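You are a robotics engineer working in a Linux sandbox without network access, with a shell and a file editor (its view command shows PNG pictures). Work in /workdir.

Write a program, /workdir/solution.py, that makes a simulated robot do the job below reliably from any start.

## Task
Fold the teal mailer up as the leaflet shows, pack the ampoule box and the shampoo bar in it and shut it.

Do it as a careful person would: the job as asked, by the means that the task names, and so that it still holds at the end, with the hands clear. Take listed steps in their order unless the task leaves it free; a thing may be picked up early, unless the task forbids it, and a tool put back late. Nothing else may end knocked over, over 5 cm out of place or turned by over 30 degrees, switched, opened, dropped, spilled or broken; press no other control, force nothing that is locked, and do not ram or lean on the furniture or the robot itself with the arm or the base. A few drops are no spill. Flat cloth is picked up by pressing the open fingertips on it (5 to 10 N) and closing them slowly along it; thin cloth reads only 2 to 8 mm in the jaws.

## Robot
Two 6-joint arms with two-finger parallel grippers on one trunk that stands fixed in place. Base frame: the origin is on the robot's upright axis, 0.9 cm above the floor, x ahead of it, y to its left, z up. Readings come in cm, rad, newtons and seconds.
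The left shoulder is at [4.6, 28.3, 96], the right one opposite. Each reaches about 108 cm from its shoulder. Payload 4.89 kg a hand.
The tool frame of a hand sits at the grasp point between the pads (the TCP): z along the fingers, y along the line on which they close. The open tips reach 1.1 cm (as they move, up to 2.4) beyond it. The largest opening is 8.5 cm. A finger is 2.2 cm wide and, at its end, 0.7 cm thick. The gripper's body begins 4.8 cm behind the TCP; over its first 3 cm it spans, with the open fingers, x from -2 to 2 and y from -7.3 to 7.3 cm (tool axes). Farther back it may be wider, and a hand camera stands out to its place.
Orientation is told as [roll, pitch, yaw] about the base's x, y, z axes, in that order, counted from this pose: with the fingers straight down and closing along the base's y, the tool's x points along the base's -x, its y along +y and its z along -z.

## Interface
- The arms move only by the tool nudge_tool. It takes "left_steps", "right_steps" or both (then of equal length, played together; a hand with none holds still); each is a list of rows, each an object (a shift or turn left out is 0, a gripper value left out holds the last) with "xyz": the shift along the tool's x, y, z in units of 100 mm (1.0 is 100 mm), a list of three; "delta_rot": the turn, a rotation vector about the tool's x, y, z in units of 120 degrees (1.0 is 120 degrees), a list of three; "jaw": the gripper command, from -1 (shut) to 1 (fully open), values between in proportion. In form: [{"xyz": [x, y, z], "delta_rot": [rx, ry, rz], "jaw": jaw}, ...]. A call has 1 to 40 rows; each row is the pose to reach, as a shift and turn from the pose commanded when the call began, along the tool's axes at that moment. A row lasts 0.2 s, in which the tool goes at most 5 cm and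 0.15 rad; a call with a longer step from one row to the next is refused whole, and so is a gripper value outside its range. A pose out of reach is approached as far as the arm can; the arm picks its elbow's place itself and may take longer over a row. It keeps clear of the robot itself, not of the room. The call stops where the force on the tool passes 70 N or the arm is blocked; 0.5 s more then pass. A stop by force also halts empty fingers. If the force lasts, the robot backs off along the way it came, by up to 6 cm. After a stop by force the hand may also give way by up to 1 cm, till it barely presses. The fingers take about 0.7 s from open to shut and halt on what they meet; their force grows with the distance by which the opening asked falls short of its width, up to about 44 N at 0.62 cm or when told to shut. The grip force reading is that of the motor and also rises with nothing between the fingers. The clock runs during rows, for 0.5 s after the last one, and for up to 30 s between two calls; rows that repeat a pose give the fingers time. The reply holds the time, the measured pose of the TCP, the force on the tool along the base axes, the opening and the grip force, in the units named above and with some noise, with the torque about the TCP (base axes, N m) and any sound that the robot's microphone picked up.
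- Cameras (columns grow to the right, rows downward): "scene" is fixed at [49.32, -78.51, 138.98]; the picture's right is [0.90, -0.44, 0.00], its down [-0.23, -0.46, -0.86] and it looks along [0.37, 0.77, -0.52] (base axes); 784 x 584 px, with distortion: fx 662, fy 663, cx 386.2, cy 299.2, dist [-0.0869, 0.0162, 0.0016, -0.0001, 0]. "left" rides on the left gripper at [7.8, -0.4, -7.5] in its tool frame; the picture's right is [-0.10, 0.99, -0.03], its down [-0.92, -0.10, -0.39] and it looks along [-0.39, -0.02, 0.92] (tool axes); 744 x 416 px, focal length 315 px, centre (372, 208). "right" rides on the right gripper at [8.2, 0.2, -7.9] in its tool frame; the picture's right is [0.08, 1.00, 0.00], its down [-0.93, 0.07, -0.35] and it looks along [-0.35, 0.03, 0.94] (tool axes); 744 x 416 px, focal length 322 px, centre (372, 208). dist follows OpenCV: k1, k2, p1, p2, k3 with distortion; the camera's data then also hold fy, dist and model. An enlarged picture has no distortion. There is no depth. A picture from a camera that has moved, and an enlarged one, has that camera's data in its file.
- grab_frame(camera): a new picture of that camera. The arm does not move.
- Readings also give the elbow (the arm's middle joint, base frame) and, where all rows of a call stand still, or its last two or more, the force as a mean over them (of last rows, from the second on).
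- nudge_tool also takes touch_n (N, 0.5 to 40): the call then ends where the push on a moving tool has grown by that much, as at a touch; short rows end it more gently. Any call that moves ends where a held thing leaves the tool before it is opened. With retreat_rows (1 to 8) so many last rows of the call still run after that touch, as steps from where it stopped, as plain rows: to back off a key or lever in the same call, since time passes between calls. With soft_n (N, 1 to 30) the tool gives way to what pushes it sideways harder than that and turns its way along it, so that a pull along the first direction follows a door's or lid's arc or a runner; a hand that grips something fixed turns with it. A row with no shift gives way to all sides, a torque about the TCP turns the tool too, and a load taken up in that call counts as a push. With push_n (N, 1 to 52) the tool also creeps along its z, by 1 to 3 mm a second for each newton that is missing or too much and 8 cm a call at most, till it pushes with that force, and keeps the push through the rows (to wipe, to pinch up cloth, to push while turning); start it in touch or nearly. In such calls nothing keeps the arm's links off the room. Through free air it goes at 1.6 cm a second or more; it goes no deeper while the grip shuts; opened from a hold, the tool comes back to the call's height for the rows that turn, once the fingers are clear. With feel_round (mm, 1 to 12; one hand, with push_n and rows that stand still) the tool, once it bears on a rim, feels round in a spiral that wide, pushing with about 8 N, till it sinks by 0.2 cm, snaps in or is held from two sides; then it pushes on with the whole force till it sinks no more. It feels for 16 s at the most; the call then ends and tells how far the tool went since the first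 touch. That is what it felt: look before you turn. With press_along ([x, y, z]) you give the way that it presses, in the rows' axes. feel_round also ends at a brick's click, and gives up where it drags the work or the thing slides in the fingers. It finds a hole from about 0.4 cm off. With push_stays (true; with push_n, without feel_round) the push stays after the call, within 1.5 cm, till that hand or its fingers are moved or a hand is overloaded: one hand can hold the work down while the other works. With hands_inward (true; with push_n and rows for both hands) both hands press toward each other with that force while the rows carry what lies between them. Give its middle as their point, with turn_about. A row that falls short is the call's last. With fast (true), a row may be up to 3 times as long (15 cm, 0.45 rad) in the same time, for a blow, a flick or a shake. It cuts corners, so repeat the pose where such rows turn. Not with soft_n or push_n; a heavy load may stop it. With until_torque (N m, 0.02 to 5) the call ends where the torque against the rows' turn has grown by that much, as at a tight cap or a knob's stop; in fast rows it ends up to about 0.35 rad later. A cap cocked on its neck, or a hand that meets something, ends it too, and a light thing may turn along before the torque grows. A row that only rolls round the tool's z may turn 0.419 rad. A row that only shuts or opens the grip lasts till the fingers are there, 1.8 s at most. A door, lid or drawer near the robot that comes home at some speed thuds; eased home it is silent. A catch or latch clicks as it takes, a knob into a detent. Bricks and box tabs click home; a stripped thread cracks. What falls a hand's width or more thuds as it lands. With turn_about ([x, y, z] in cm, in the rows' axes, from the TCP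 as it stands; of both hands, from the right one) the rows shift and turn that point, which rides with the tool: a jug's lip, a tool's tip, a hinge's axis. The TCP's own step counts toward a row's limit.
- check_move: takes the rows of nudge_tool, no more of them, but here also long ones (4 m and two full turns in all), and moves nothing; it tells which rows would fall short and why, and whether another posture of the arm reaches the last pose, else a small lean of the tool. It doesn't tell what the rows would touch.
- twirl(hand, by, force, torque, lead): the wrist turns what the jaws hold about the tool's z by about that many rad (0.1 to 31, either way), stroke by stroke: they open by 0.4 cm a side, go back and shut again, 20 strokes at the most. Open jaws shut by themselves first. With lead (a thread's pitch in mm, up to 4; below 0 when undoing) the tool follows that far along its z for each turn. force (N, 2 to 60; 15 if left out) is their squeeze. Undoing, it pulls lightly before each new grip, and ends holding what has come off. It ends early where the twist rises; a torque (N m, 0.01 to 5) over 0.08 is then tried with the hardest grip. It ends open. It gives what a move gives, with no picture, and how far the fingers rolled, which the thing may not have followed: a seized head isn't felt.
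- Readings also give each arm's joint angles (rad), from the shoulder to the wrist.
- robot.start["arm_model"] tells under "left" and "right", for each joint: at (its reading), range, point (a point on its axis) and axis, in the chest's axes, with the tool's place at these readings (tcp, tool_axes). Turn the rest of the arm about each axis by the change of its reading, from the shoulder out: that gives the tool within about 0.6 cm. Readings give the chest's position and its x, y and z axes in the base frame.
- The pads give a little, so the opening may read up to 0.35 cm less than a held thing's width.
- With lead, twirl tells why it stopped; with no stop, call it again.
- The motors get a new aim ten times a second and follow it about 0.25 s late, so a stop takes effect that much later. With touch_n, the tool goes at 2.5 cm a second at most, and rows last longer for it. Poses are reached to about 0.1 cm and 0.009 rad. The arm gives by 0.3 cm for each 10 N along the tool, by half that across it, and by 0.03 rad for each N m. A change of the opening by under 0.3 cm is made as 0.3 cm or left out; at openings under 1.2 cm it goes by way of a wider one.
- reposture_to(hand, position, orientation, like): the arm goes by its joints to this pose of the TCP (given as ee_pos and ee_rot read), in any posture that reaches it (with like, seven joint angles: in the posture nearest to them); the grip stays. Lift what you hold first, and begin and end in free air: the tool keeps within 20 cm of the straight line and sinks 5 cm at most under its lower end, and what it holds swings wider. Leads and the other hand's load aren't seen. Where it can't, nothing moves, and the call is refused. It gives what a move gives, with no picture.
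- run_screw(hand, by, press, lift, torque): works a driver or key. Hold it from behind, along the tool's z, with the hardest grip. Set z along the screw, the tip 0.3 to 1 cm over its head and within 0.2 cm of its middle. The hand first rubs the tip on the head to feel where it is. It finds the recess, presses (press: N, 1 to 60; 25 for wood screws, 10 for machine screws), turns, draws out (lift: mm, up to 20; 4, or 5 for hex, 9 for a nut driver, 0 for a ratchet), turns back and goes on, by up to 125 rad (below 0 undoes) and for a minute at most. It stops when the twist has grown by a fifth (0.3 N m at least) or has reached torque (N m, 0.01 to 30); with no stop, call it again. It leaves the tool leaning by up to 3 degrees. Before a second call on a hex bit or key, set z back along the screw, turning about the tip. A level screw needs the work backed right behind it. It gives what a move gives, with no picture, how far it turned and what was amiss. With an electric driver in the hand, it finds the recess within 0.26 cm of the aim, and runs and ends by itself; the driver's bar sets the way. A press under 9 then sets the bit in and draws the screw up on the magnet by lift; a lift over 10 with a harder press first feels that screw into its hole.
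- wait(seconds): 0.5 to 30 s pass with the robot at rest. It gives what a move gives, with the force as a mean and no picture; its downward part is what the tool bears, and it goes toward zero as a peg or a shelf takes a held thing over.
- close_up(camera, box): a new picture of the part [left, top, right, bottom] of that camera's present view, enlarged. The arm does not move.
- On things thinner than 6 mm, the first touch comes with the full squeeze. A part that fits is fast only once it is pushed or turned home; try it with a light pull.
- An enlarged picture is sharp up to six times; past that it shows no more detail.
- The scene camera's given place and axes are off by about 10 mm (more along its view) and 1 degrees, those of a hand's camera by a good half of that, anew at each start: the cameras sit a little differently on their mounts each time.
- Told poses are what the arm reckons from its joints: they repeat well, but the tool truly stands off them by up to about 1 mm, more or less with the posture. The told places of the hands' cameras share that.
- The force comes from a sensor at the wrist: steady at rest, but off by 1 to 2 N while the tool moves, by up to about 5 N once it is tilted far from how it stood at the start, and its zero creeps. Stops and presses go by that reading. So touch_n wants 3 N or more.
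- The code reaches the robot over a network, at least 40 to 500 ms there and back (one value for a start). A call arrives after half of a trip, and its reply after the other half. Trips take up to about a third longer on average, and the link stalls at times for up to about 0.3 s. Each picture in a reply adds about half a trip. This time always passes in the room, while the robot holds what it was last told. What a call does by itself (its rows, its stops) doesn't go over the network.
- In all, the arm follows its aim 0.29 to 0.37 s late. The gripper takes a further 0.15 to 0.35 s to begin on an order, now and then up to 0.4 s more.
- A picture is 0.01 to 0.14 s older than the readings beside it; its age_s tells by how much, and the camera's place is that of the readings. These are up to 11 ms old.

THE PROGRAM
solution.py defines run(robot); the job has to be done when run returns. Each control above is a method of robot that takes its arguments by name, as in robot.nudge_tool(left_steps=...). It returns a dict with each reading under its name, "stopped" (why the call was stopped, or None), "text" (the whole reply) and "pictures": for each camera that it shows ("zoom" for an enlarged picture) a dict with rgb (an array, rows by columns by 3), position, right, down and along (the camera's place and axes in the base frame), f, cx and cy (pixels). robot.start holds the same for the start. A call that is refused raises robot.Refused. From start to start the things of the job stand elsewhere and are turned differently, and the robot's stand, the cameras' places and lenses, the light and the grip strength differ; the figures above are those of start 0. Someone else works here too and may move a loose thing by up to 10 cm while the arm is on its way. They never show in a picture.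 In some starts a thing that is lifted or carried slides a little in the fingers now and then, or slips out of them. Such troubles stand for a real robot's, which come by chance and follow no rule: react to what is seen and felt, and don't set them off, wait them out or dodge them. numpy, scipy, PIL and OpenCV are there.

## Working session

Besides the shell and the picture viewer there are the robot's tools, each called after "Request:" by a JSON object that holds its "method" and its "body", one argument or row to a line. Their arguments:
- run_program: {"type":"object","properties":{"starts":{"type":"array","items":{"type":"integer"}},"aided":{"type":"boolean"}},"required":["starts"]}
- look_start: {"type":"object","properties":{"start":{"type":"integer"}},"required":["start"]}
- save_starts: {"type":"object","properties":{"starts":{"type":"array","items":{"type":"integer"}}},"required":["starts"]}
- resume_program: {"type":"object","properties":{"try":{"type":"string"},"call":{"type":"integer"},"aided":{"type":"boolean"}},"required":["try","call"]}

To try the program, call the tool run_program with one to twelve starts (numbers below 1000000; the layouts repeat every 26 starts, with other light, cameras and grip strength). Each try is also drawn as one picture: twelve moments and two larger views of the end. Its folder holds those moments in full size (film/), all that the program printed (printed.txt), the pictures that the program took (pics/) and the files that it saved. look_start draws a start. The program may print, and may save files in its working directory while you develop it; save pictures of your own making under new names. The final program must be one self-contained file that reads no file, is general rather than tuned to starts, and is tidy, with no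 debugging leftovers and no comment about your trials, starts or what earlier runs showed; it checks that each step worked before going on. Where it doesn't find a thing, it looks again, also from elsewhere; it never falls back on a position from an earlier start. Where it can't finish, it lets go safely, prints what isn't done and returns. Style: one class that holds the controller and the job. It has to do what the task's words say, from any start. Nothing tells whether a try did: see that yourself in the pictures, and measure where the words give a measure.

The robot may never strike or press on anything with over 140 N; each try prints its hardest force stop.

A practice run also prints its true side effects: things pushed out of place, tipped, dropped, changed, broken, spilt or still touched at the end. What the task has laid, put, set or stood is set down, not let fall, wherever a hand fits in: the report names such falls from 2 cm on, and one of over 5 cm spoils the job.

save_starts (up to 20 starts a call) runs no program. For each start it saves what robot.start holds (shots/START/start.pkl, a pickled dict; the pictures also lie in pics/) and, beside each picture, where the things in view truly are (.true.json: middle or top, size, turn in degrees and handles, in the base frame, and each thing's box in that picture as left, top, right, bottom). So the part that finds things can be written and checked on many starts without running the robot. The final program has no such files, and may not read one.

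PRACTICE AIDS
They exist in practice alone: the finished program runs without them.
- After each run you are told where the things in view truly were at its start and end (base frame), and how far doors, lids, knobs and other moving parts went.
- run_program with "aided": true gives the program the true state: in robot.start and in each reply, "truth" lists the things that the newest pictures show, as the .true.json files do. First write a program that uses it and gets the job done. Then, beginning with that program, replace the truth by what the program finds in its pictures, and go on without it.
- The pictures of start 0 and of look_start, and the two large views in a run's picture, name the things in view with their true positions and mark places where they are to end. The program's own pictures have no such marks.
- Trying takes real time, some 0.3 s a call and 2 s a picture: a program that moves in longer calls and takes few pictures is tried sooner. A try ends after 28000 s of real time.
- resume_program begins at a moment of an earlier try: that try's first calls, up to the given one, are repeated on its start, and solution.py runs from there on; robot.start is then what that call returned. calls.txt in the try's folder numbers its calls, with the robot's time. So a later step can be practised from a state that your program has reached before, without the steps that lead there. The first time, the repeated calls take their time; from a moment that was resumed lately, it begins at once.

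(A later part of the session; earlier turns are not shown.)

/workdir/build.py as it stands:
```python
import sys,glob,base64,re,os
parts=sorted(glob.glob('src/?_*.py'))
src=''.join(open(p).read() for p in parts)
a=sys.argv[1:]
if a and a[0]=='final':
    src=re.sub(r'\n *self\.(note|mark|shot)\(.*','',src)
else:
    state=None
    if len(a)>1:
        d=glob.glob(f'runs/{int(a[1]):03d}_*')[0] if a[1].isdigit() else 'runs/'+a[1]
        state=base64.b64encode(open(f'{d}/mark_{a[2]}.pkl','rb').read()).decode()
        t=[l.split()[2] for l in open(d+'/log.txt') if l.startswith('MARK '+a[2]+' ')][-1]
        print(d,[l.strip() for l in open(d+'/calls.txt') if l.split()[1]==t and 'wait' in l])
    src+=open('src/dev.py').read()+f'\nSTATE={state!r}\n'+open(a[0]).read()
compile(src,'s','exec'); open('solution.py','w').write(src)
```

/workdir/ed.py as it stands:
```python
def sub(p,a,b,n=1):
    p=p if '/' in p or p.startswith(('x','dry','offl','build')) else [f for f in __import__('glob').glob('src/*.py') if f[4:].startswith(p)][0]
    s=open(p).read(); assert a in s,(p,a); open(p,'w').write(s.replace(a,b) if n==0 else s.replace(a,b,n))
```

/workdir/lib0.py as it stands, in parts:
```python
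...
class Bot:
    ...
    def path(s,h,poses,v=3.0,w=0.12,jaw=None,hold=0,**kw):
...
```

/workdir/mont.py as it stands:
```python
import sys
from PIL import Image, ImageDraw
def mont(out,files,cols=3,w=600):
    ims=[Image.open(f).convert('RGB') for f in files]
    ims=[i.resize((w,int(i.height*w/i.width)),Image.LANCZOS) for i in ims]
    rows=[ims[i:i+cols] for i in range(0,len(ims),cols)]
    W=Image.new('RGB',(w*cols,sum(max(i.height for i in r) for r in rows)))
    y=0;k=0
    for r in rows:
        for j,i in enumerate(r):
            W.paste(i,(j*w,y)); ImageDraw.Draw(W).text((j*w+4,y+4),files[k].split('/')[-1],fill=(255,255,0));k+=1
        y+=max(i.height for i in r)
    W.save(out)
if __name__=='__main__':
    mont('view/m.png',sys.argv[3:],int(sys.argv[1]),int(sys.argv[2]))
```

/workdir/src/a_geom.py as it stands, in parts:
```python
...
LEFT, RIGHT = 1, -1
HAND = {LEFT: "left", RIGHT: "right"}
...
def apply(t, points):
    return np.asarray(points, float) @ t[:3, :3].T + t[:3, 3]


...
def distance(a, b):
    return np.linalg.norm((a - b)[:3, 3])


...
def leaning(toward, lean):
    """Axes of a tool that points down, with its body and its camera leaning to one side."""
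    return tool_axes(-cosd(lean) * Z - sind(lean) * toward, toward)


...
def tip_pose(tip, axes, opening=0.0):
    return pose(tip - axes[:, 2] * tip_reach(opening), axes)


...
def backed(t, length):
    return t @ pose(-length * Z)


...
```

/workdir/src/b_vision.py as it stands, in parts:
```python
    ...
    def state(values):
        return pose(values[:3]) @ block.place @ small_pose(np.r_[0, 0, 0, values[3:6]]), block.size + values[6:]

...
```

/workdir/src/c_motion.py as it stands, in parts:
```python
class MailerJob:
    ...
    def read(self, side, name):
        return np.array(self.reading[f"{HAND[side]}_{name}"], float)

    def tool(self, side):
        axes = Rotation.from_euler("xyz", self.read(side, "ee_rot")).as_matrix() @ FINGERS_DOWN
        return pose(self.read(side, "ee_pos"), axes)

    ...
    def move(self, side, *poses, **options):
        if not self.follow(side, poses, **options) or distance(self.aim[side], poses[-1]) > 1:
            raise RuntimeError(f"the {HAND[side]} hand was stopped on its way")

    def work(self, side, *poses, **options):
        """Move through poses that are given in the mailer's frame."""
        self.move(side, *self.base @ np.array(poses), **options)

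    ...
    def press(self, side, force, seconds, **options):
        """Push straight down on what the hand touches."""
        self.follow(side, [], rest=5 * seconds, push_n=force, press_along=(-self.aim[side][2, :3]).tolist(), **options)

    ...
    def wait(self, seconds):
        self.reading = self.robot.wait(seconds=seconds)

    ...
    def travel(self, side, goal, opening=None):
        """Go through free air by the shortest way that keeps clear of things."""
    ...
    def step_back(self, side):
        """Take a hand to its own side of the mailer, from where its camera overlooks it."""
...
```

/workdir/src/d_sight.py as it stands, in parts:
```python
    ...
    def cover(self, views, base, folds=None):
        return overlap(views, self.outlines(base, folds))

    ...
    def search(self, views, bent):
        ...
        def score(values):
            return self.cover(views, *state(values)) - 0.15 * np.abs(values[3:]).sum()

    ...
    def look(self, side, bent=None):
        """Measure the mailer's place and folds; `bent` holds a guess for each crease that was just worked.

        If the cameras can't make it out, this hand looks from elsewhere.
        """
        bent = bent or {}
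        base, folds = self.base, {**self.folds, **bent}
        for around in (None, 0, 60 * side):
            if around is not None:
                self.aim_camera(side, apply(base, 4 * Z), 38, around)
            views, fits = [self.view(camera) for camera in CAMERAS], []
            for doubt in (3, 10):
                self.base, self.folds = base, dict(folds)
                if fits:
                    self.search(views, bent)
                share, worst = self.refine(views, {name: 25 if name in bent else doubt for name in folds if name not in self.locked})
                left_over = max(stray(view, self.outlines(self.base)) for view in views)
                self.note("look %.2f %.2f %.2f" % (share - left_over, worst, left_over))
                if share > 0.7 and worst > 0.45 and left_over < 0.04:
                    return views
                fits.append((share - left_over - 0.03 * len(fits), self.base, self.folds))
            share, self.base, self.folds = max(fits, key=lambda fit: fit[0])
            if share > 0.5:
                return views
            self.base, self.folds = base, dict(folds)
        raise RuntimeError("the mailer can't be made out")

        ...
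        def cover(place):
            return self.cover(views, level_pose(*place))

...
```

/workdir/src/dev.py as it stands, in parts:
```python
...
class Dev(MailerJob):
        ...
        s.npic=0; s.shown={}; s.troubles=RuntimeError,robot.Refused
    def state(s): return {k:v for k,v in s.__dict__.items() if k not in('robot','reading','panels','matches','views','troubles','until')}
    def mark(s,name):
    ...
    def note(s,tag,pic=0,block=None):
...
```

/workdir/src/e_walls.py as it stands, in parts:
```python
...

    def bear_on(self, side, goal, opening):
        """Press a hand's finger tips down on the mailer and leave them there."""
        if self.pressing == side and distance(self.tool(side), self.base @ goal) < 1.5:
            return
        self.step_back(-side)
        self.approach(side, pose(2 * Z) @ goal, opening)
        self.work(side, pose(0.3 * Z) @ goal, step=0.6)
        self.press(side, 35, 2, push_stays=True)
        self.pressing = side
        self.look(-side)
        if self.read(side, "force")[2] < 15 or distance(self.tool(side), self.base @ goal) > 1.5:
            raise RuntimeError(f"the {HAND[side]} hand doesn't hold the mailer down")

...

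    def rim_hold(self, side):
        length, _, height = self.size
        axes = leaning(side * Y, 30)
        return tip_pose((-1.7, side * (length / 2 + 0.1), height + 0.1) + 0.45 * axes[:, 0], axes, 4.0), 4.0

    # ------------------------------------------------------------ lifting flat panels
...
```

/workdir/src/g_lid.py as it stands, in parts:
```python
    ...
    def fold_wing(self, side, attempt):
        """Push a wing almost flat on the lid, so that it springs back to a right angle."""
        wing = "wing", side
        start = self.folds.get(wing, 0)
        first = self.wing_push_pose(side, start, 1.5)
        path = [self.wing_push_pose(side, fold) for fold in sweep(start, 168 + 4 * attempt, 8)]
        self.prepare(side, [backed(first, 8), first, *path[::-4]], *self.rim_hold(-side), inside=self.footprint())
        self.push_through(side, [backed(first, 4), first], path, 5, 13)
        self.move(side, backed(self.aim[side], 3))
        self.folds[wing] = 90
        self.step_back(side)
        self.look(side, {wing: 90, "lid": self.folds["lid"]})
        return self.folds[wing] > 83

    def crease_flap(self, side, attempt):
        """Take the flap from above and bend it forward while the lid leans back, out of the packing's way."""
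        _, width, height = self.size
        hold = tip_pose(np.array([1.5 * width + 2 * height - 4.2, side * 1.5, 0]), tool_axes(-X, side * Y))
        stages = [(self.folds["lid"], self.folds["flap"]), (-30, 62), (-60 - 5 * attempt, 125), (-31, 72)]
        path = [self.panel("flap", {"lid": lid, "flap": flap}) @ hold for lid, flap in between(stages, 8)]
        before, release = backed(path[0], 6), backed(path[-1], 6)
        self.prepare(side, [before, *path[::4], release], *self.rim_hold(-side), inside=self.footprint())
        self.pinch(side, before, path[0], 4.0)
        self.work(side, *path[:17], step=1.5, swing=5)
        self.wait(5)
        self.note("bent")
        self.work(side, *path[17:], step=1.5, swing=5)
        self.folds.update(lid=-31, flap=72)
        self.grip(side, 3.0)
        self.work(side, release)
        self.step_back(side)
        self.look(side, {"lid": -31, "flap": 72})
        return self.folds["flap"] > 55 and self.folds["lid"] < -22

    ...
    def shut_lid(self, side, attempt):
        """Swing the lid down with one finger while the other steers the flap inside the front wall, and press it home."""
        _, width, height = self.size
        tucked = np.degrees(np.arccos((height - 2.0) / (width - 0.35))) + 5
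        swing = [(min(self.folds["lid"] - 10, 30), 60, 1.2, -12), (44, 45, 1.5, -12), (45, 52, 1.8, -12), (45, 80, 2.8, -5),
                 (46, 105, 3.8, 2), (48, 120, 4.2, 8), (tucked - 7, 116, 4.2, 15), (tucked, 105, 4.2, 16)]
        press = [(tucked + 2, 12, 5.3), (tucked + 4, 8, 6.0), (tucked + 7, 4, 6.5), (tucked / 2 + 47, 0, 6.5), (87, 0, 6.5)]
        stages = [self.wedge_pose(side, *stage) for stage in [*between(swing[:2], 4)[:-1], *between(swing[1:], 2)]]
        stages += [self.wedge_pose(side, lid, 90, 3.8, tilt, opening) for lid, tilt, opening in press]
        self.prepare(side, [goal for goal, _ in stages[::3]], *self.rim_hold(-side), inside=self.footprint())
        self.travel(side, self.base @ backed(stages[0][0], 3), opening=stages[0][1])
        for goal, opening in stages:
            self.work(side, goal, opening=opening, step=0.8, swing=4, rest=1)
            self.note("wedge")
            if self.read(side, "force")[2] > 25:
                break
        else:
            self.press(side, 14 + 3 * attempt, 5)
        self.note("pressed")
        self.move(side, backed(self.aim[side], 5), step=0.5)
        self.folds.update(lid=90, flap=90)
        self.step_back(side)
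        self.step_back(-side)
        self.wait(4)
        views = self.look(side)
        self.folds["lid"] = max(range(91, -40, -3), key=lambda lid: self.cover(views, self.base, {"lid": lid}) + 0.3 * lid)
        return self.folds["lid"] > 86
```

View /workdir/view/m.png

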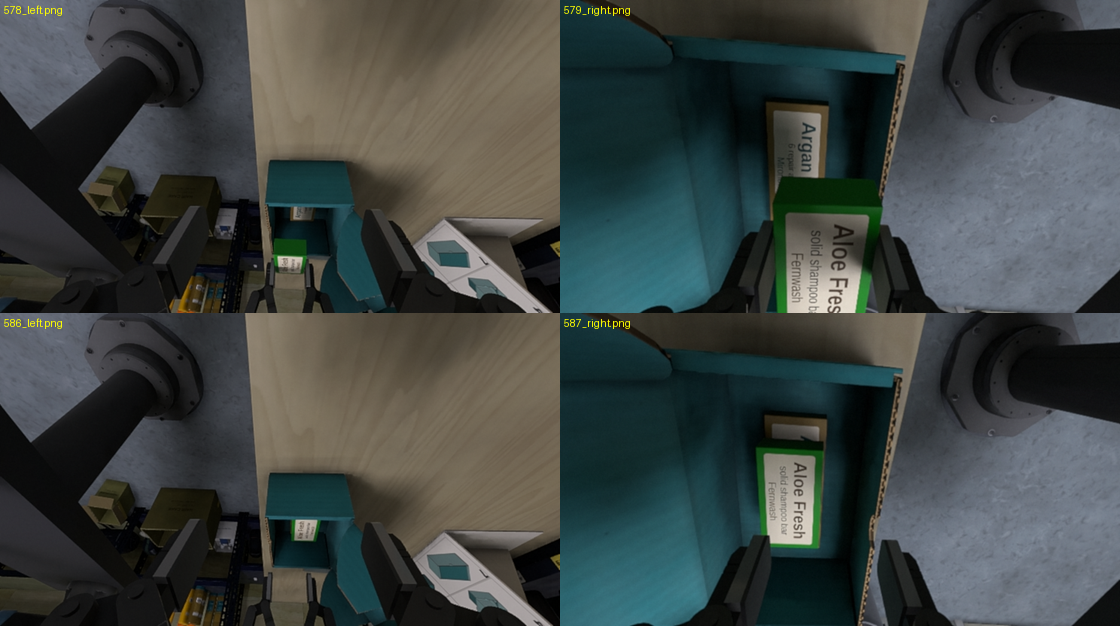

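```bash
cd /workdir && (grep -v MARK runs/047_start38/log.txt | sed -n '/== lside/,/== flap/p' | sed -E 's/ #[0-9]+//; s/\b0\././g; s/ +/ /g; s/wedge//' | cut -c1-120; for s in 39 41; do grep -v MARK runs/047_start$s/log.txt | grep -B3 "NOT YET" | sed -E 's/ #[0-9]+//; s/\b0\././g; s/ +/ /g' | cut -c1-120; done) | head -c 4000; python3 lk.py 047_start38 783 | head -c 500
```

```text
668 == lside R[-4,-3,35]o0.0 | e(-.01,.04,.10,.2)
671 carry 4 0 10 R[-4,-4,35]o0.0 | e(-.01,.04,.10,.2)
679 look .66 .27 .00 | e(-.06,.18,.10,.0) front=89(88) Lfe=90(90) Lbe=90(90) Li=86(90)
679 look .67 .28 .00 | e(-.05,.18,.10,-.0) flap=-0(-1)
693 look .86 .51 .00 | e(-.04,.09,.10,-.2)
698 look .86 .58 .00 | e(-.03,.07,.10,-.1) flap=-0(1)
704 look .87 .67 .00 R[-2,-2,35]o4.2 | e(-.02,.07,.10,-.0)
723 pushed R[-2,-3,35]o4.2 | e(-.02,.07,.10,-.0) back=90(88) lid=-4(1) Lw=162 Rw=-2
733 look .86 .67 .00 R[-2,-2,35]o4.2 | e(-.02,.07,.10,-.0) lid=-1(-0) Lw=95(105)
733 == lwing R[-2,-2,35]o4.2 | e(-.02,.07,.10,-.0)
744 look .84 .48 .00 | e(.05,.05,.10,-.1) flap=-0(3)
750 look .82 .52 .00 L[-1,3,36]o4.3 | e(.06,.05,.10,-.1)
772 pushed | e(-3.12,.51,.10,-16.1) Rw=71
783 look .74 .62 .00 | e(-.07,.16,.10,-.6) lid=-1(2) flap=-0(-0) Rw=71(99)
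783 == wings | e(-.07,.16,.10,-.6)
792 look .81 .40 .00 | e(.10,.10,.10,.1)
792 look .85 .65 .00 | e(.10,.10,.10,.1) Lw=95(98) Rw=72(81)
799 look .86 .73 .00 R[-2,-1,35]o4.2 | e(.01,.06,.10,.3)
805 look .76 .59 .00 R[-1,-2,34]o4.2 | e(.08,.04,.10,-.4)
820 bent L[-4,-1,4]o0.3 R[0,-2,33]o4.2 | e(-.02,.07,.10,-.4) back=88 lid=-58(3) flap=124(-1)
829 look .84 .64 .00 R[0,-1,35]o4.3 | e(.05,.10,.10,-.5) back=89 lid=-33(-30) flap=72(96)
829 == flap R[0,-1,35]o4.3 | e(.05,.10,.10,-.5)
706 look .93 .67 .00 R[-2,-2,34]o4.2 | e(.06,-.04,.02,-.3)
723 pushed R[-1,-3,33]o4.2 | e(-.14,-.01,-.08,.7) tilt1 front=90(88) lid=-6(3) Lw=154 Rw=-2
734 look .87 .52 .00 R[-2,-2,35]o4.2 | e(.03,-.09,.02,.3) lid=-2(-2) Lw=90(82)
734 == NOT YET fold the lid's left wing R[-2,-2,35]o4.2 | e(.03,-.09,.02,.3)
694 look .82 .67 .00 R[-2,-2,34]o4.2 | e(.05,-.15,-.13,.5) tilt1
712 pushed R[0,-3,34]o4.2 | e(-.05,-.12,-.33,.5) tilt2 lid=-3(2) Li=86(90) Lw=150 Rw=-2
722 look .90 .81 .00 R[-1,-1,34]o4.2 | e(-.01,-.08,-.13,.5) tilt1 lid=-2(-0) Lw=88(81)
722 == NOT YET fold the lid's left wing R[-1,-1,34]o4.2 | e(-.01,-.08,-.13,.5) tilt1
(np.float64(0.839622641509434), np.float64(0.6176470588235294))
782.6 {'lid': 2, 'flap': 0, ('wing', 1): 105, ('wing', -1): 99}
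```

View /workdir/view/m.png

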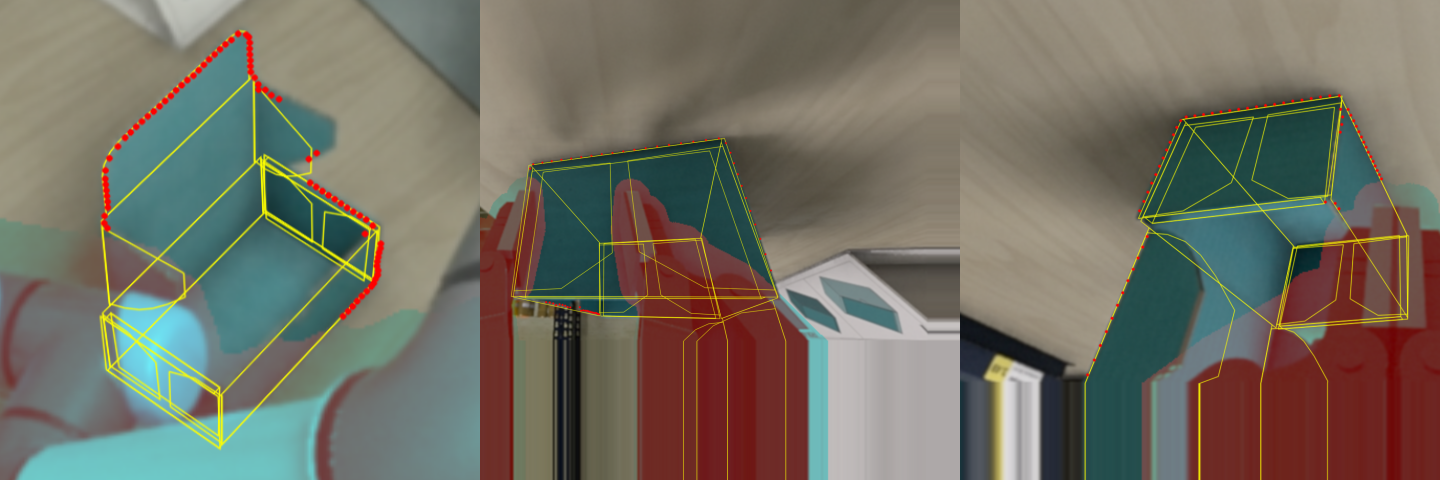

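```bash
cd /workdir && cat > x2.py <<'E'
def main(j):
    def push_through(side, entry, path, seconds, back):
        j.travel(side, j.base @ entry[0], opening=0.0); j.note('entry',1)
        j.work(side, *entry, step=1.5)
        for i in range(0,len(path),2):
            j.work(side,*path[i:i+2],step=1.5); j.note('p%d %s'%(i,j.read(side,'force').round(1)),1)
    j.push_through=push_through
    j.fold_wing(RIGHT,0)
E
python3 build.py x2.py 047_start38 lwing
```

```text
runs/047_start38 ['362 735.5 s wait']
```

Request:
{"method": "resume_program", "body": {
  "try": "047_start38",
  "call": 362,
  "aided": true
}}

```text
start 38: the program crashed; ended at 745 s after 5 calls; force stops 0; side effects: none; picture: runs/048_start38/film.png
truly, at the start (base frame, cm): teal mailer middle [65.0, 41.5, 77.8], turned -38.0 degrees; ampoule box middle [89.8, -1.4, 79.4], turned 17.0 degrees; teal mailer inside top [65.2, 41.8, 77.9], turned -38.0 degrees; shampoo bar middle [76.3, 0.9, 79.5], turned -85.0 degrees; teal mailer left outer wall middle [54.4, 49.7, 77.8], turned to 0.0 degrees (shut 90.0, open 0.0); teal mailer left wall top middle [51.2, 52.1, 77.8], turned to -0.0 degrees (shut 90.0, open 0.0); teal mailer left back ear middle [61.1, 55.9, 77.8], turned to 0.0 degrees (shut 90.0, open 0.0); teal mailer left inner wall middle [48.1, 54.5, 77.8], turned to -0.0 degrees (shut 90.0, open 0.0); teal mailer left front ear middle [50.1, 41.6, 77.8], turned to -0.0 degrees (shut 90.0, open 0.0); teal mailer back wall middle [70.6, 48.8, 77.8], turned to -0.0 degrees (shut 90.0, open 0.0); teal mailer front wall middle [59.4, 34.3, 77.8], turned to 0.0 degrees (shut 90.0, open 0.0); teal mailer left lid wing middle [67.1, 62.8, 77.8], turned to 0.0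 degrees (shut 90.0, open 0.0); teal mailer lid middle [76.1, 55.9, 77.8], turned to 0.0 degrees (shut 90.0, open 0.0); kit board middle [82.0, 3.9, 78.0], turned -85.0 degrees; teal mailer right back ear middle [79.8, 41.4, 77.8], turned to 0.1 degrees (shut 90.0, open 0.0); teal mailer right outer wall middle [75.6, 33.3, 77.8], turned to 0.0 degrees (shut 90.0, open 0.0)
truly, at the end (base frame, cm): teal mailer middle [63.1, 38.6, 77.8], turned -87.0 degrees; ampoule box middle [89.8, -1.4, 79.4], turned 17.0 degrees; teal mailer inside top [63.5, 38.6, 77.9], turned -87.0 degrees; shampoo bar middle [76.3, 0.9, 79.5], turned -85.0 degrees; teal mailer left wall top middle [62.6, 48.0, 85.1], turned to 93.8 degrees (shut 90.0, open 0.0); teal mailer left lid wing middle [65.7, 47.1, 90.5], turned to 94.8 degrees (shut 90.0, open 0.0); teal mailer left outer wall middle [62.6, 48.3, 81.5], turned to 89.6 degrees (shut 90.0, open 0.0); teal mailer left front ear middle [59.5, 47.8, 81.3], turned to 89.5 degrees (shut 90.0, open 0.0); teal mailer left inner wall middle [62.7, 47.6, 81.5], turned to 85.6 degrees (shut 90.0, open 0.0); teal mailer left back ear middle [65.7, 48.1, 81.3], turned to 89.5 degrees (shut 90.0, open 0.0); teal mailer lid middle [68.8, 38.9, 90.5], turned to -1.3 degrees (shut 90.0, open 0.0); teal mailer front wall middle [57.6, 38.3, 81.4], turned to 89.4 degrees (shut 90.0, open 0.0); teal mailer back wall middle [68.6, 38.9, 81.5], turned to 89.6 degrees (shut 90.0, open 0.0); teal mailer right lid wing middle [69.5, 27.6, 90.4], turned to -1.5 degrees (shut 90.0, open 0.0); teal mailer tuck flap middle [69.1, 38.9, 99.1], turned to -0.0 degrees (shut 90.0, open 0.0); teal mailer right wall top middle [63.6, 29.2, 85.1], turned to 93.2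 degrees (shut 90.0, open 0.0)
truly, parts that move: teal mailer left outer wall turns from 90 (shut) to 0 (open) degrees: 0 at the start, -0.1 to 90.4 on the way, 89.6 at the end; teal mailer left wall top turns from 90 (shut) to 0 (open) degrees: -0 at the start, -0 to 99.3 on the way, 93.8 at the end; teal mailer left back ear turns from 90 (shut) to 0 (open) degrees: 0 at the start, -18.3 to 156.5 on the way, 89.5 at the end; teal mailer left inner wall turns from 90 (shut) to 0 (open) degrees: -0 at the start, -0 to 108.5 on the way, 85.6 at the end; teal mailer left front ear turns from 90 (shut) to 0 (open) degrees: -0 at the start, -26.5 to 155.5 on the way, 89.5 at the end; teal mailer back wall turns from 90 (shut) to 0 (open) degrees: -0 at the start, -0.2 to 144.5 on the way, 89.6 at the end; teal mailer front wall turns from 90 (shut) to 0 (open) degrees: 0 at the start, 0 to 146.2 on the way, 89.4 at the end; teal mailer left lid wing turns from 90 (shut) to 0 (open) degrees: 0 at the start, 0 to 162.5 on the way, 94.8 at the end
Traceback (most recent call last):
  File "solution.py", line 1875, in run
    def run(robot): main(Dev(robot,STATE))
                    ~~~~^^^^^^^^^^^^^^^^^^
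  File "solution.py", line 1885, in main
    j.fold_wing(RIGHT,0)
    ~~~~~~~~~~~^^^^^^^^^
  File "solution.py", line 1491, in fold_wing
    self.prepare(side, [backed(first, 8), first, *path[::-4]], *self.rim_hold(-side), inside=self.footprint())
    ~~~~~~~~~~~~^^^^^^^^^^^^^^^^^^^^^^^^^^^^^^^^^^^^^^^^^^^^^^^^^^^^^^^^^^^^^^^^^^^^^^^^^^^^^^^^^^^^^^^^^^^^^^
  File "solution.py", line 1215, in prepare
    self.bear_on(-side, hold, opening)
    ~~~~~~~~~~~~^^^^^^^^^^^^^^^^^^^^^^
  File "solution.py", line 1122, in bear_on
    self.approach(side, pose(2 * Z) @ goal, opening)
    ~~~~~~~~~~~~~^^^^^^^^^^^^^^^^^^^^^^^^^^^^^^^^^^^
  File "solution.py", line 849, in approach
    self.look(side)
    ~~~~~~~~~^^^^^^
  File "solution.py", line 986, in look
    views, fits = [self.view(camera) for camera in CAMERAS], []
                   ~~~~~~~~~^^^^^^^^
  File "solution.py", line 882, in view
    picture = picture or self.robot.grab_frame(camera=camera)["pictures"][camera]
                         ~~~~~~~~~~~~~~~~~~~~~^^^^^^^^^^^^^^^
  File "solution.py", line 1825, in f
    pickle.dump(dict(camera=c,zoom=name=='close_up',picture={k:v for k,v in r['pictures']['zoom' if name=='close_up' else c].items() if k!='rgb'},reading={k:v for k,v in j.reading.items() if k not in('pictures','text','truth','arm_model')},
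    ~~~~~~~~~~~^^^^^^^^^^^^^^^^^^^^^^^^^^^^^^^^^^^^^^^^^^^^^^^^^^^^^^^^^^^^^^^^^^^^^^^^^^^^^^^^^^^^^^^^^^^^^^^^^^^^^^^^^^^^^^^^^^^^^^^^^^^^^^^^^^^^^^^^^^^^^^^^^^^^^^^^^^^^^^^^^^^^^^^^^^^^^^^^^^^^^^^^^^^^^^^^^^^^^^^^^^^^^^^^^^^^^^^^^^^^^^^^^
AttributeError: Can't get local object 'main.<locals>.push_through'
```

```bash
cd /workdir && sed -i "s/if k not in('robot','reading','panels','matches','views','troubles','until')}/if k not in('robot','reading','panels','matches','views','troubles','until') and not callable(v)}/" src/dev.py && python3 build.py x2.py 047_start38 lwing
```

```text
runs/047_start38 ['362 735.5 s wait']
```

Request:
{"method": "resume_program", "body": {
  "try": "047_start38",
  "call": 362,
  "aided": true
}}

```text
start 38: the program ran to its end; ended at 789 s after 44 calls; force stops 0; side effects: none; picture: runs/049_start38/film.png
truly, at the start (base frame, cm): teal mailer middle [65.0, 41.5, 77.8], turned -38.0 degrees; ampoule box middle [89.8, -1.4, 79.4], turned 17.0 degrees; teal mailer inside top [65.2, 41.8, 77.9], turned -38.0 degrees; shampoo bar middle [76.3, 0.9, 79.5], turned -85.0 degrees; teal mailer left outer wall middle [54.4, 49.7, 77.8], turned to 0.0 degrees (shut 90.0, open 0.0); teal mailer left wall top middle [51.2, 52.1, 77.8], turned to -0.0 degrees (shut 90.0, open 0.0); teal mailer left back ear middle [61.1, 55.9, 77.8], turned to 0.0 degrees (shut 90.0, open 0.0); teal mailer left inner wall middle [48.1, 54.5, 77.8], turned to -0.0 degrees (shut 90.0, open 0.0); teal mailer left front ear middle [50.1, 41.6, 77.8], turned to -0.0 degrees (shut 90.0, open 0.0); teal mailer back wall middle [70.6, 48.8, 77.8], turned to -0.0 degrees (shut 90.0, open 0.0); teal mailer front wall middle [59.4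, 34.3, 77.8], turned to 0.0 degrees (shut 90.0, open 0.0); teal mailer left lid wing middle [67.1, 62.8, 77.8], turned to 0.0 degrees (shut 90.0, open 0.0); teal mailer lid middle [76.1, 55.9, 77.8], turned to 0.0 degrees (shut 90.0, open 0.0); kit board middle [82.0, 3.9, 78.0], turned -85.0 degrees; teal mailer right back ear middle [79.8, 41.4, 77.8], turned to 0.1 degrees (shut 90.0, open 0.0); teal mailer right outer wall middle [75.6, 33.3, 77.8], turned to 0.0 degrees (shut 90.0, open 0.0)
truly, at the end (base frame, cm): teal mailer middle [64.7, 38.0, 77.8], turned -79.0 degrees; ampoule box middle [89.8, -1.4, 79.4], turned 17.0 degrees; teal mailer inside top [65.1, 38.1, 77.9], turned -79.0 degrees; shampoo bar middle [76.3, 0.9, 79.5], turned -85.0 degrees; teal mailer left wall top middle [62.9, 47.2, 85.1], turned to 93.7 degrees (shut 90.0, open 0.0); teal mailer left outer wall middle [62.9, 47.6, 81.5], turned to 89.6 degrees (shut 90.0, open 0.0); teal mailer left inner wall middle [63.0, 46.9, 81.5], turned to 85.7 degrees (shut 90.0, open 0.0); teal mailer left back ear middle [66.0, 47.8, 81.3], turned to 89.5 degrees (shut 90.0, open 0.0); teal mailer left lid wing middle [66.2, 46.8, 90.5], turned to 94.7 degrees (shut 90.0, open 0.0); teal mailer front wall middle [59.3, 37.0, 81.4], turned to 89.4 degrees (shut 90.0, open 0.0); teal mailer back wall middle [70.2, 39.1, 81.5], turned to 89.1 degrees (shut 90.0, open 0.0); teal mailer lid middle [70.5, 39.2, 90.5], turned to -1.3 degrees (shut 90.0, open 0.0); teal mailer right lid wing middle [69.5, 30.1, 90.5], turned to 86.9 degrees (shut 90.0, open 0.0); teal mailer right wall top middle [66.6, 28.8, 85.1], turned to 93.2 degrees (shut 90.0, open 0.0); teal mailer right front ear middle [63.5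, 28.2, 81.3], turned to 89.5 degrees (shut 90.0, open 0.0); teal mailer right outer wall middle [66.6, 28.5, 81.5], turned to 89.6 degrees (shut 90.0, open 0.0)
truly, parts that move: teal mailer left outer wall turns from 90 (shut) to 0 (open) degrees: 0 at the start, 0 to 90.3 on the way, 89.6 at the end; teal mailer left wall top turns from 90 (shut) to 0 (open) degrees: -0 at the start, -0 to 93.8 on the way, 93.7 at the end; teal mailer left back ear turns from 90 (shut) to 0 (open) degrees: 0 at the start, 0 to 89.5 on the way, 89.5 at the end; teal mailer left inner wall turns from 90 (shut) to 0 (open) degrees: -0 at the start, -0 to 85.7 on the way, 85.7 at the end; teal mailer left front ear turns from 90 (shut) to 0 (open) degrees: -0 at the start, -0 to 90 on the way, 89.5 at the end; teal mailer back wall turns from 90 (shut) to 0 (open) degrees: -0 at the start, -0 to 91.1 on the way, 89.1 at the end; teal mailer front wall turns from 90 (shut) to 0 (open) degrees: 0 at the start, 0 to 89.4 on the way, 89.4 at the end; teal mailer left lid wing turns from 90 (shut) to 0 (open) degrees: 0 at the start, 0 to 94.9 on the way, 94.7 at the end
```

```bash
cd /workdir && ./sm 049_start38 130 | head -c 2500; python3 mont.py 4 330 $(ls runs/049_start38/pics/*zoom.png | head -12)
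```

```text
## runs/049_start38
757 entry L[-2,4,33]o4.2 | e(-.02,.12,.10,-.3)
760 p0 [2.1 2.3 .3] L[-1,4,33]o4.3 | e(-.02,.12,.10,-.3) Ri=86(90) Rw=3
762 p2 [2.9 .7 .6] L[-1,4,35]o4.3 | e(-.02,.12,.10,-.3) lid=5(-1) Rw=11
764 p4 [ 3.1 .2 -.4] L[-2,5,36]o4.3 | e(.08,.11,.10,-.3) back=91 lid=6 Rw=24
765 p6 [ 3.2 -.6 -.2] L[-2,4,34]o4.3 | e(.08,.11,.10,.7) Rfe=90(90) Rw=44
767 p8 [ 2.4 -.9 .5] L[-1,3,34]o4.3 | e(.08,.11,.10,.7) lid=4 Rw=64
768 p10 [ 2.1 -1.9 .9] L[-1,3,34]o4.3 | e(.08,.11,.10,.7) Rw=86
770 p12 [ .3 -2.2 1.3] L[-1,3,33]o4.3 | e(.08,.11,.10,.7) lid=2 Rw=106
771 p14 [ .3 -2.7 1.1] L[-1,3,34]o4.3 | e(.08,.11,.10,.7) Rw=123
773 p16 [-.6 -3. 1.6] L[-1,3,33]o4.3 | e(.08,.11,.10,.7) lid=-1 Rw=139
774 p18 [-1.2 -3.4 .7] L[-2,3,35]o4.3 R[-1,-3,1]o0.0 | e(-.02,.12,.10,.7) lid=-3 Rw=152
776 p20 [-1.3 -3.2 .9] L[-1,3,35]o4.3 R[-1,-3,1]o0.0 | e(-.02,.12,.10,.7) back=89 Rw=164
```

View /workdir/view/m.png

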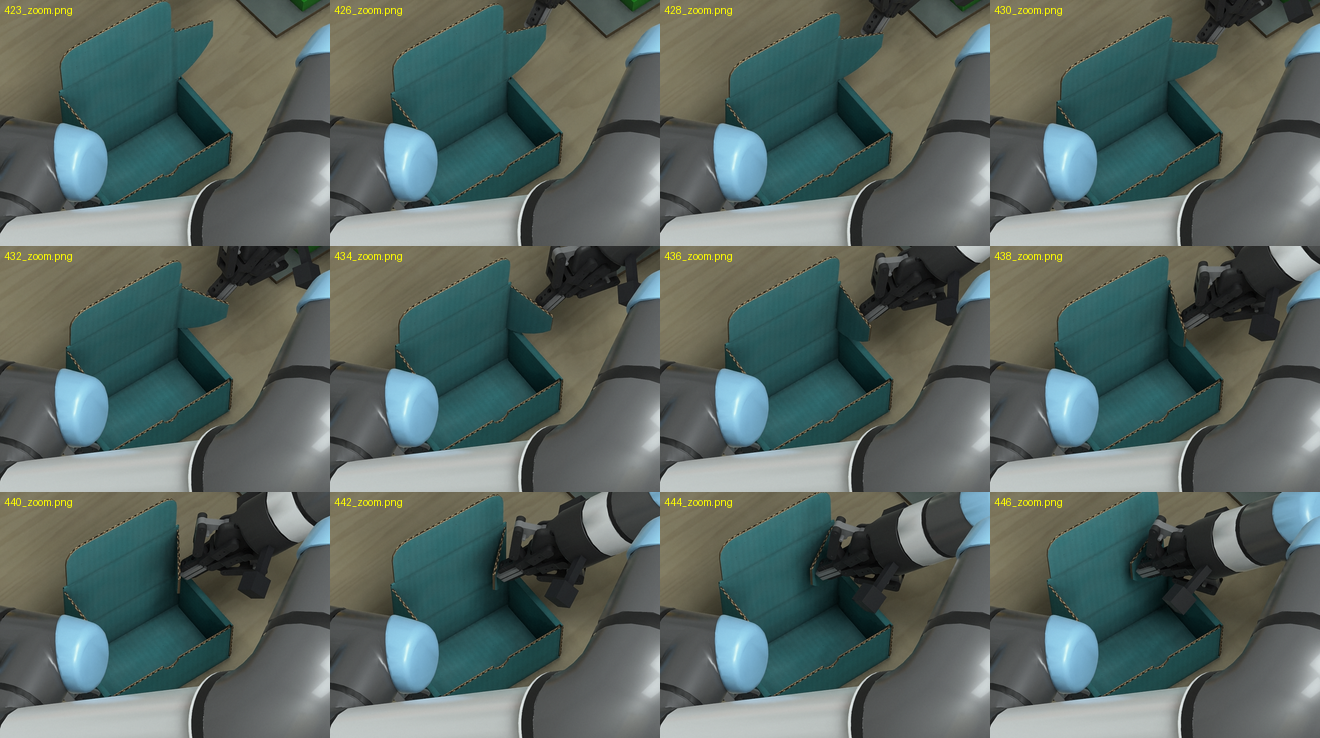

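```bash
cd /workdir && cat > x2.py <<'E'
def main(j):
    def push_through(side, entry, path, seconds, back):
        j.travel(side, j.base @ entry[0], opening=0.0); j.note('entry')
        j.work(side, *entry,*path, step=1.5)
        for i in range(12):
            j.wait(1); j.note('w %s %s %s'%(j.read(side,'force').round(1),j.read(1,'moment').round(2),apply(np.linalg.inv(j.base)@j.tool(1),2.2*Z).round(2)),1)
    j.push_through=push_through
    j.fold_wing(RIGHT,0)
E
python3 build.py x2.py 047_start38 lwing
```

```text
runs/047_start38 ['362 735.5 s wait']
```

Request:
{"method": "resume_program", "body": {
  "try": "047_start38",
  "call": 362,
  "aided": true
}}

```text
start 38: the program ran to its end; ended at 798 s after 44 calls; force stops 0; side effects: order box left side is still touched; picture: runs/050_start38/film.png
truly, at the start (base frame, cm): teal mailer middle [65.0, 41.5, 77.8], turned -38.0 degrees; ampoule box middle [89.8, -1.4, 79.4], turned 17.0 degrees; teal mailer inside top [65.2, 41.8, 77.9], turned -38.0 degrees; shampoo bar middle [76.3, 0.9, 79.5], turned -85.0 degrees; teal mailer left outer wall middle [54.4, 49.7, 77.8], turned to 0.0 degrees (shut 90.0, open 0.0); teal mailer left wall top middle [51.2, 52.1, 77.8], turned to -0.0 degrees (shut 90.0, open 0.0); teal mailer left back ear middle [61.1, 55.9, 77.8], turned to 0.0 degrees (shut 90.0, open 0.0); teal mailer left inner wall middle [48.1, 54.5, 77.8], turned to -0.0 degrees (shut 90.0, open 0.0); teal mailer left front ear middle [50.1, 41.6, 77.8], turned to -0.0 degrees (shut 90.0, open 0.0); teal mailer back wall middle [70.6, 48.8, 77.8], turned to -0.0 degrees (shut 90.0, open 0.0); teal mailer front wall middle [59.4, 34.3, 77.8], turned to 0.0 degrees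 (shut 90.0, open 0.0); teal mailer left lid wing middle [67.1, 62.8, 77.8], turned to 0.0 degrees (shut 90.0, open 0.0); teal mailer lid middle [76.1, 55.9, 77.8], turned to 0.0 degrees (shut 90.0, open 0.0); kit board middle [82.0, 3.9, 78.0], turned -85.0 degrees; teal mailer right back ear middle [79.8, 41.4, 77.8], turned to 0.1 degrees (shut 90.0, open 0.0); teal mailer right outer wall middle [75.6, 33.3, 77.8], turned to 0.0 degrees (shut 90.0, open 0.0)
truly, at the end (base frame, cm): teal mailer middle [63.2, 38.5, 77.8], turned -87.0 degrees; ampoule box middle [89.8, -1.4, 79.4], turned 17.0 degrees; teal mailer inside top [63.6, 38.5, 77.9], turned -87.0 degrees; shampoo bar middle [76.3, 0.9, 79.5], turned -85.0 degrees; teal mailer left wall top middle [62.8, 47.8, 85.1], turned to 93.8 degrees (shut 90.0, open 0.0); teal mailer left outer wall middle [62.7, 48.1, 81.5], turned to 90.3 degrees (shut 90.0, open 0.0); teal mailer left inner wall middle [62.8, 47.4, 81.4], turned to 85.7 degrees (shut 90.0, open 0.0); teal mailer left lid wing middle [65.9, 46.9, 90.5], turned to 94.7 degrees (shut 90.0, open 0.0); teal mailer front wall middle [57.7, 38.2, 81.4], turned to 89.4 degrees (shut 90.0, open 0.0); teal mailer lid middle [69.0, 38.8, 90.5], turned to -1.3 degrees (shut 90.0, open 0.0); teal mailer back wall middle [68.8, 38.7, 81.5], turned to 89.4 degrees (shut 90.0, open 0.0); teal mailer right lid wing middle [66.7, 30.5, 90.5], turned to 98.2 degrees (shut 90.0, open 0.0); teal mailer right wall top middle [63.7, 29.1, 85.1], turned to 93.2 degrees (shut 90.0, open 0.0); teal mailer tuck flap middle [69.3, 38.8, 99.1], turned to -0.0 degrees (shut 90.0, open 0.0); teal mailer right outer wall middle [63.7, 28.8, 81.5], turned to 89.6 degrees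 (shut 90.0, open 0.0); teal mailer right front ear middle [60.6, 29.0, 81.3], turned to 89.5 degrees (shut 90.0, open 0.0)
truly, parts that move: teal mailer left outer wall turns from 90 (shut) to 0 (open) degrees: 0 at the start, 0 to 90.3 on the way, 90.3 at the end; teal mailer left wall top turns from 90 (shut) to 0 (open) degrees: -0 at the start, -0 to 93.8 on the way, 93.8 at the end; teal mailer left back ear turns from 90 (shut) to 0 (open) degrees: 0 at the start, 0 to 0 on the way, 0 at the end; teal mailer left inner wall turns from 90 (shut) to 0 (open) degrees: -0 at the start, -0 to 85.7 on the way, 85.7 at the end; teal mailer left front ear turns from 90 (shut) to 0 (open) degrees: -0 at the start, -0 to 90 on the way, 90 at the end; teal mailer back wall turns from 90 (shut) to 0 (open) degrees: -0 at the start, -0 to 89.6 on the way, 89.4 at the end; teal mailer front wall turns from 90 (shut) to 0 (open) degrees: 0 at the start, 0 to 89.4 on the way, 89.4 at the end; teal mailer left lid wing turns from 90 (shut) to 0 (open) degrees: 0 at the start, 0 to 94.9 on the way, 94.7 at the end
```

```bash
cd /workdir && ./sm 050_start38 150 | head -c 2500; tail -n 3 runs/049_start38/log.txt runs/050_start38/log.txt | cut -c1-150
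```

```text
## runs/050_start38
757 entry L[-1,3,34]o4.3 | e(-.03,.12,.10,-.3)
765 w [-1.2 -2.8 1.1] [-.49 .4 -.19] [-1.73 10.55 6.64] L[-1,3,33]o4.3 | e(-.03,.12,.10,-.3) lid=-4(-0) Ri=86(90) Rw=165
767 w [-1.2 -2.7 1. ] [-.52 .38 -.19] [-1.71 10.54 6.64] L[-1,3,33]o4.3 | e(-.03,.12,.10,-.3)
769 w [-1.4 -3.1 .9] [-.5 .38 -.17] [-1.71 10.54 6.64] L[-1,3,34]o4.3 R[-1,-3,1]o0.0 | e(-.03,.12,.10,-.3)
771 w [-1.2 -2.6 .9] [-.54 .38 -.17] [-1.71 10.54 6.64] L[-1,3,33]o4.3 | e(-.03,.12,.10,-.3)
773 w [-1.1 -2.6 .9] [-.54 .41 -.16] [-1.71 10.54 6.64] L[0,3,33]o4.3 | e(-.03,.12,.10,-.3)
775 w [-1.2 -2.7 .8] [-.52 .41 -.17] [-1.71 10.54 6.64] L[0,3,33]o4.3 | e(-.03,.12,.10,-.3)
777 w [-1.3 -2.7 .7] [-.49 .37 -.14] [-1.71 10.54 6.64] L[-1,3,33]o4.3 | e(-.03,.12,.10,-.3)
779 w [-1.1 -2.7 .7] [-.53 .4 -.15] [-1.7 10.54 6.64] L[0,3,33]o4.3 | e(-.03,.12,.10,-.3)
781 w [-1.1 -2.9 .8] [-.55 .39 -.16] [-1.7 10.54 6.64] L[0,3,33]o4.3 | e(-.03,.12,.10,-.3)
783 w [-1.1 -2.8 .8] [-.5 .37 -.15] [-1.7 10.54 6.64] L[0,2,33]o4.3 | e(-.03,.12,.10,-.3)
785 w [-1.1 -2.7 .8] [-.48 .37 -.16] [-1.7 10.54 6.63] L[0,2,33]o4.3 | e(-.03,.12,.10,-.3)
787 w [-1.1 -2.8 .9] [-.52 .35 -.16] [-1.7 10.54 6.63] L[0,3,33]o4.3 | e(-.03,.12,.10,-.3) Rw=164
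==> runs/049_start38/log.txt <==
774 #17 p18 [-1.2 -3.4  0.7] L[-2,3,35]o4.3 R[-1,-3,1]o0.0 | e(-0.02,0.12,0.10,0.7) lid=-3 Rw=152
776 #18 p20 [-1.3 -3.2  0.9] L[-1,3,35]o4.3 R[-1,-3,1]o0.0 | e(-0.02,0.12,0.10,0.7) back=89 Rw=164
788 #21 look 0.88 0.65 0.00  | e(0.04,0.17,0.10,0.1) Lbe=90(90) Rw=87(86)

==> runs/050_start38/log.txt <==
787 #18 w [-1.1 -2.8  0.9] [-0.52  0.35 -0.16] [-1.7  10.54  6.63] L[0,3,33]o4.3 | e(-0.03,0.12,0.10,-0.3) Rw=164
797 #21 look 0.84 0.35 0.00 L[0,3,34]o4.3 | e(0.02,0.07,0.10,-0.3) lid=-1(0) flap=-0(0) Rfe=90(90) Rw=98(97)
797 #21 look 0.85 0.35 0.00 L[0,3,34]o4.3 | e(0.02,0.07,0.10,-0.2)
```

```bash
cd /workdir && python3 - <<'E'
from ed import sub
sub('e_','''    def bear_on(self, side, goal, opening):
        """Press a hand's finger tips down on the mailer and leave them there."""
        if self.pressing == side and distance(''','''    def bears(self, side):
        return self.pressing == side and self.read(side, "force")[2] > 15

    def bear_on(self, side, goal, opening):
        """Press a hand's finger tips down on the mailer and leave them there."""
        if self.bears(side) and distance(''')
sub('e_','''if self.read(side, "force")[2] < 15 or distance(''','''if not self.bears(side) or distance(''')
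sub('e_','''    def rim_hold(self, side):
        length, _, height = self.size
        axes = leaning(side * Y, 30)
        return tip_pose((-1.7, side * (length / 2 + 0.1), height + 0.1) + 0.45 * axes[:, 0], axes, 4.0), 4.0
''','''    def rim_hold(self, side, overhang=0.3):
        """The pose and the opening for holding the mailer by a side wall's rim, with the tips so far over its inner face."""
        length, _, height = self.size
        axes = leaning(side * Y, 22)
        return tip_pose((-1.7, side * (length / 2 + 0.1), height + 0.1) + (0.1 - overhang) * axes[:, 0], axes, 4.0), 4.0
''')
sub('g_','''return self.folds[wing] > 83''','''return self.folds[wing] > 83 - attempt and self.bears(-side)''')
sub('g_','''        _, width, height = self.size
        tucked =''','''        _, width, height = self.size
        for wing in HAND:
            if self.folds["lid"] < 10 and self.folds["wing", wing] < 80 + 3 * attempt and not self.fold_wing(wing, attempt):
                return False
        tucked =''')
sub('g_','''stages[::3]], *self.rim_hold(-side)''','''stages[::3]], *self.rim_hold(-side, -0.1)''')
s=open('src/g_lid.py').read()
i=s.index('''            if self.read(side, "force")[2] > 25:''')
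s=s[:i]+'''            if np.linalg.norm(self.read(side, "force")) > 18:
                self.move(side, backed(self.aim[side], 8), step=0.8, opening=opening + 1)
                raise RuntimeError("the lid is caught on its way down")
        self.press(side, 14 + 3 * attempt, 5)
        self.note("pressed")
        self.move(side, backed(self.aim[side], 5), backed(self.aim[side], 14), step=0.5)
        self.folds.update(lid=90, flap=90)
        self.step_back(side)
        self.step_back(-side)
        self.wait(4)
        views = self.look(side, {"lid": 90})
        self.folds["lid"] = max(range(91, -40, -3), key=lambda lid: self.cover(views, self.base, {"lid": lid}) + 0.3 * lid)
        return self.folds["lid"] > 86
'''
open('src/g_lid.py','w').write(s)
sub('d_','''return self.cover(views, *state(values)) - 0.15 * np.abs(values[3:]).sum()''','''return self.cover(views, *state(values)) - abs(values[2]) - 0.15 * np.abs(values[3:]).sum()''')
sub('d_','''if share > 0.7 and worst > 0.45 and left_over < 0.04:''','''if share > 0.7 and worst > 0.45 and left_over < 0.04 and not bent:''')
E
cat lk.py | head -20; cat t2.py | head -30
```

```text
"""python3 lk.py dir time : draw the look at about that time with the state that followed"""
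from offl import *
import sys
j,L=replay(sys.argv[1]); t=float(sys.argv[2])
i=min(range(len(L)-2),key=lambda i:abs(L[i]['reading']['time']-t)+99*(L[i]['camera']!='scene' or L[i].get('zoom',0)))
setstate(j,L[i]['state']); views=[asview(j,l) for l in L[i:i+3]]
if len(sys.argv)>3: exec(sys.argv[3])
else:
    if i+3<len(L): setstate(j,L[i+3]['state'])
    print(j.refine(views,reaches=(.3,)))
print(L[i]['reading']['time'],{k:round(v) for k,v in j.folds.items() if k not in j.locked})
ims=[]
for v in views:
    im=(255*(v.rgb/255)**.7).astype(np.uint8); im[v.hidden>0,0]=110; im=cv2.resize(im[...,::-1],None,fx=3,fy=3)
    po=panel_poses(j.panels,j.base,j.folds); P=[]
    for n,p in j.panels.items():
        q=ahead_of(v,apply(po[n],p[3]))
        if len(q): P.append(project(v,q)*3+1); cv2.polylines(im,[np.int32(P[-1]*16)],True,(0,255,255),1,cv2.LINE_AA,4)
    for m in getattr(j,'matches',[]):
        if m.view is v:
from offl import *
def remeasure(d,name,first):
    j,L=replay(d); Q=L[first:]; setstate(j,Q[0]['state']); j.note=lambda *a,**k:0; j.step_back=lambda s:0
    j.view_from=j.close_view=lambda *a:asview(j,Q.pop(0))
    t=tools.truth(int(d.split('start')[1])%26)[name]
    b=j.measure(RIGHT,SimpleNamespace(colour=GOODS[name][0],place=pose(t['centre'],turn(Z,t['yaw'])),size=np.array(GOODS[name][1])),27); return j,b
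if __name__=='__main__':
  for d,first,lean in (('045_start33',167,40),('045_start36',184,35)):
    j,b=remeasure(d,'ampoule box',first); g=b.place@grip_pose(b.size,SimpleNamespace(end=1,roll=0,lean=lean),lean)
    gap=hand_gap(g,b.size[1]+2,b.neighbours); bad=b.neighbours[gap<.7]
    print(len(b.neighbours),len(bad),(bad-[0,0,j.bench[2,3]]).round(0)[::max(1,len(bad)//8)].tolist(),apply(np.linalg.inv(g),bad).mean(0).round(1))
```

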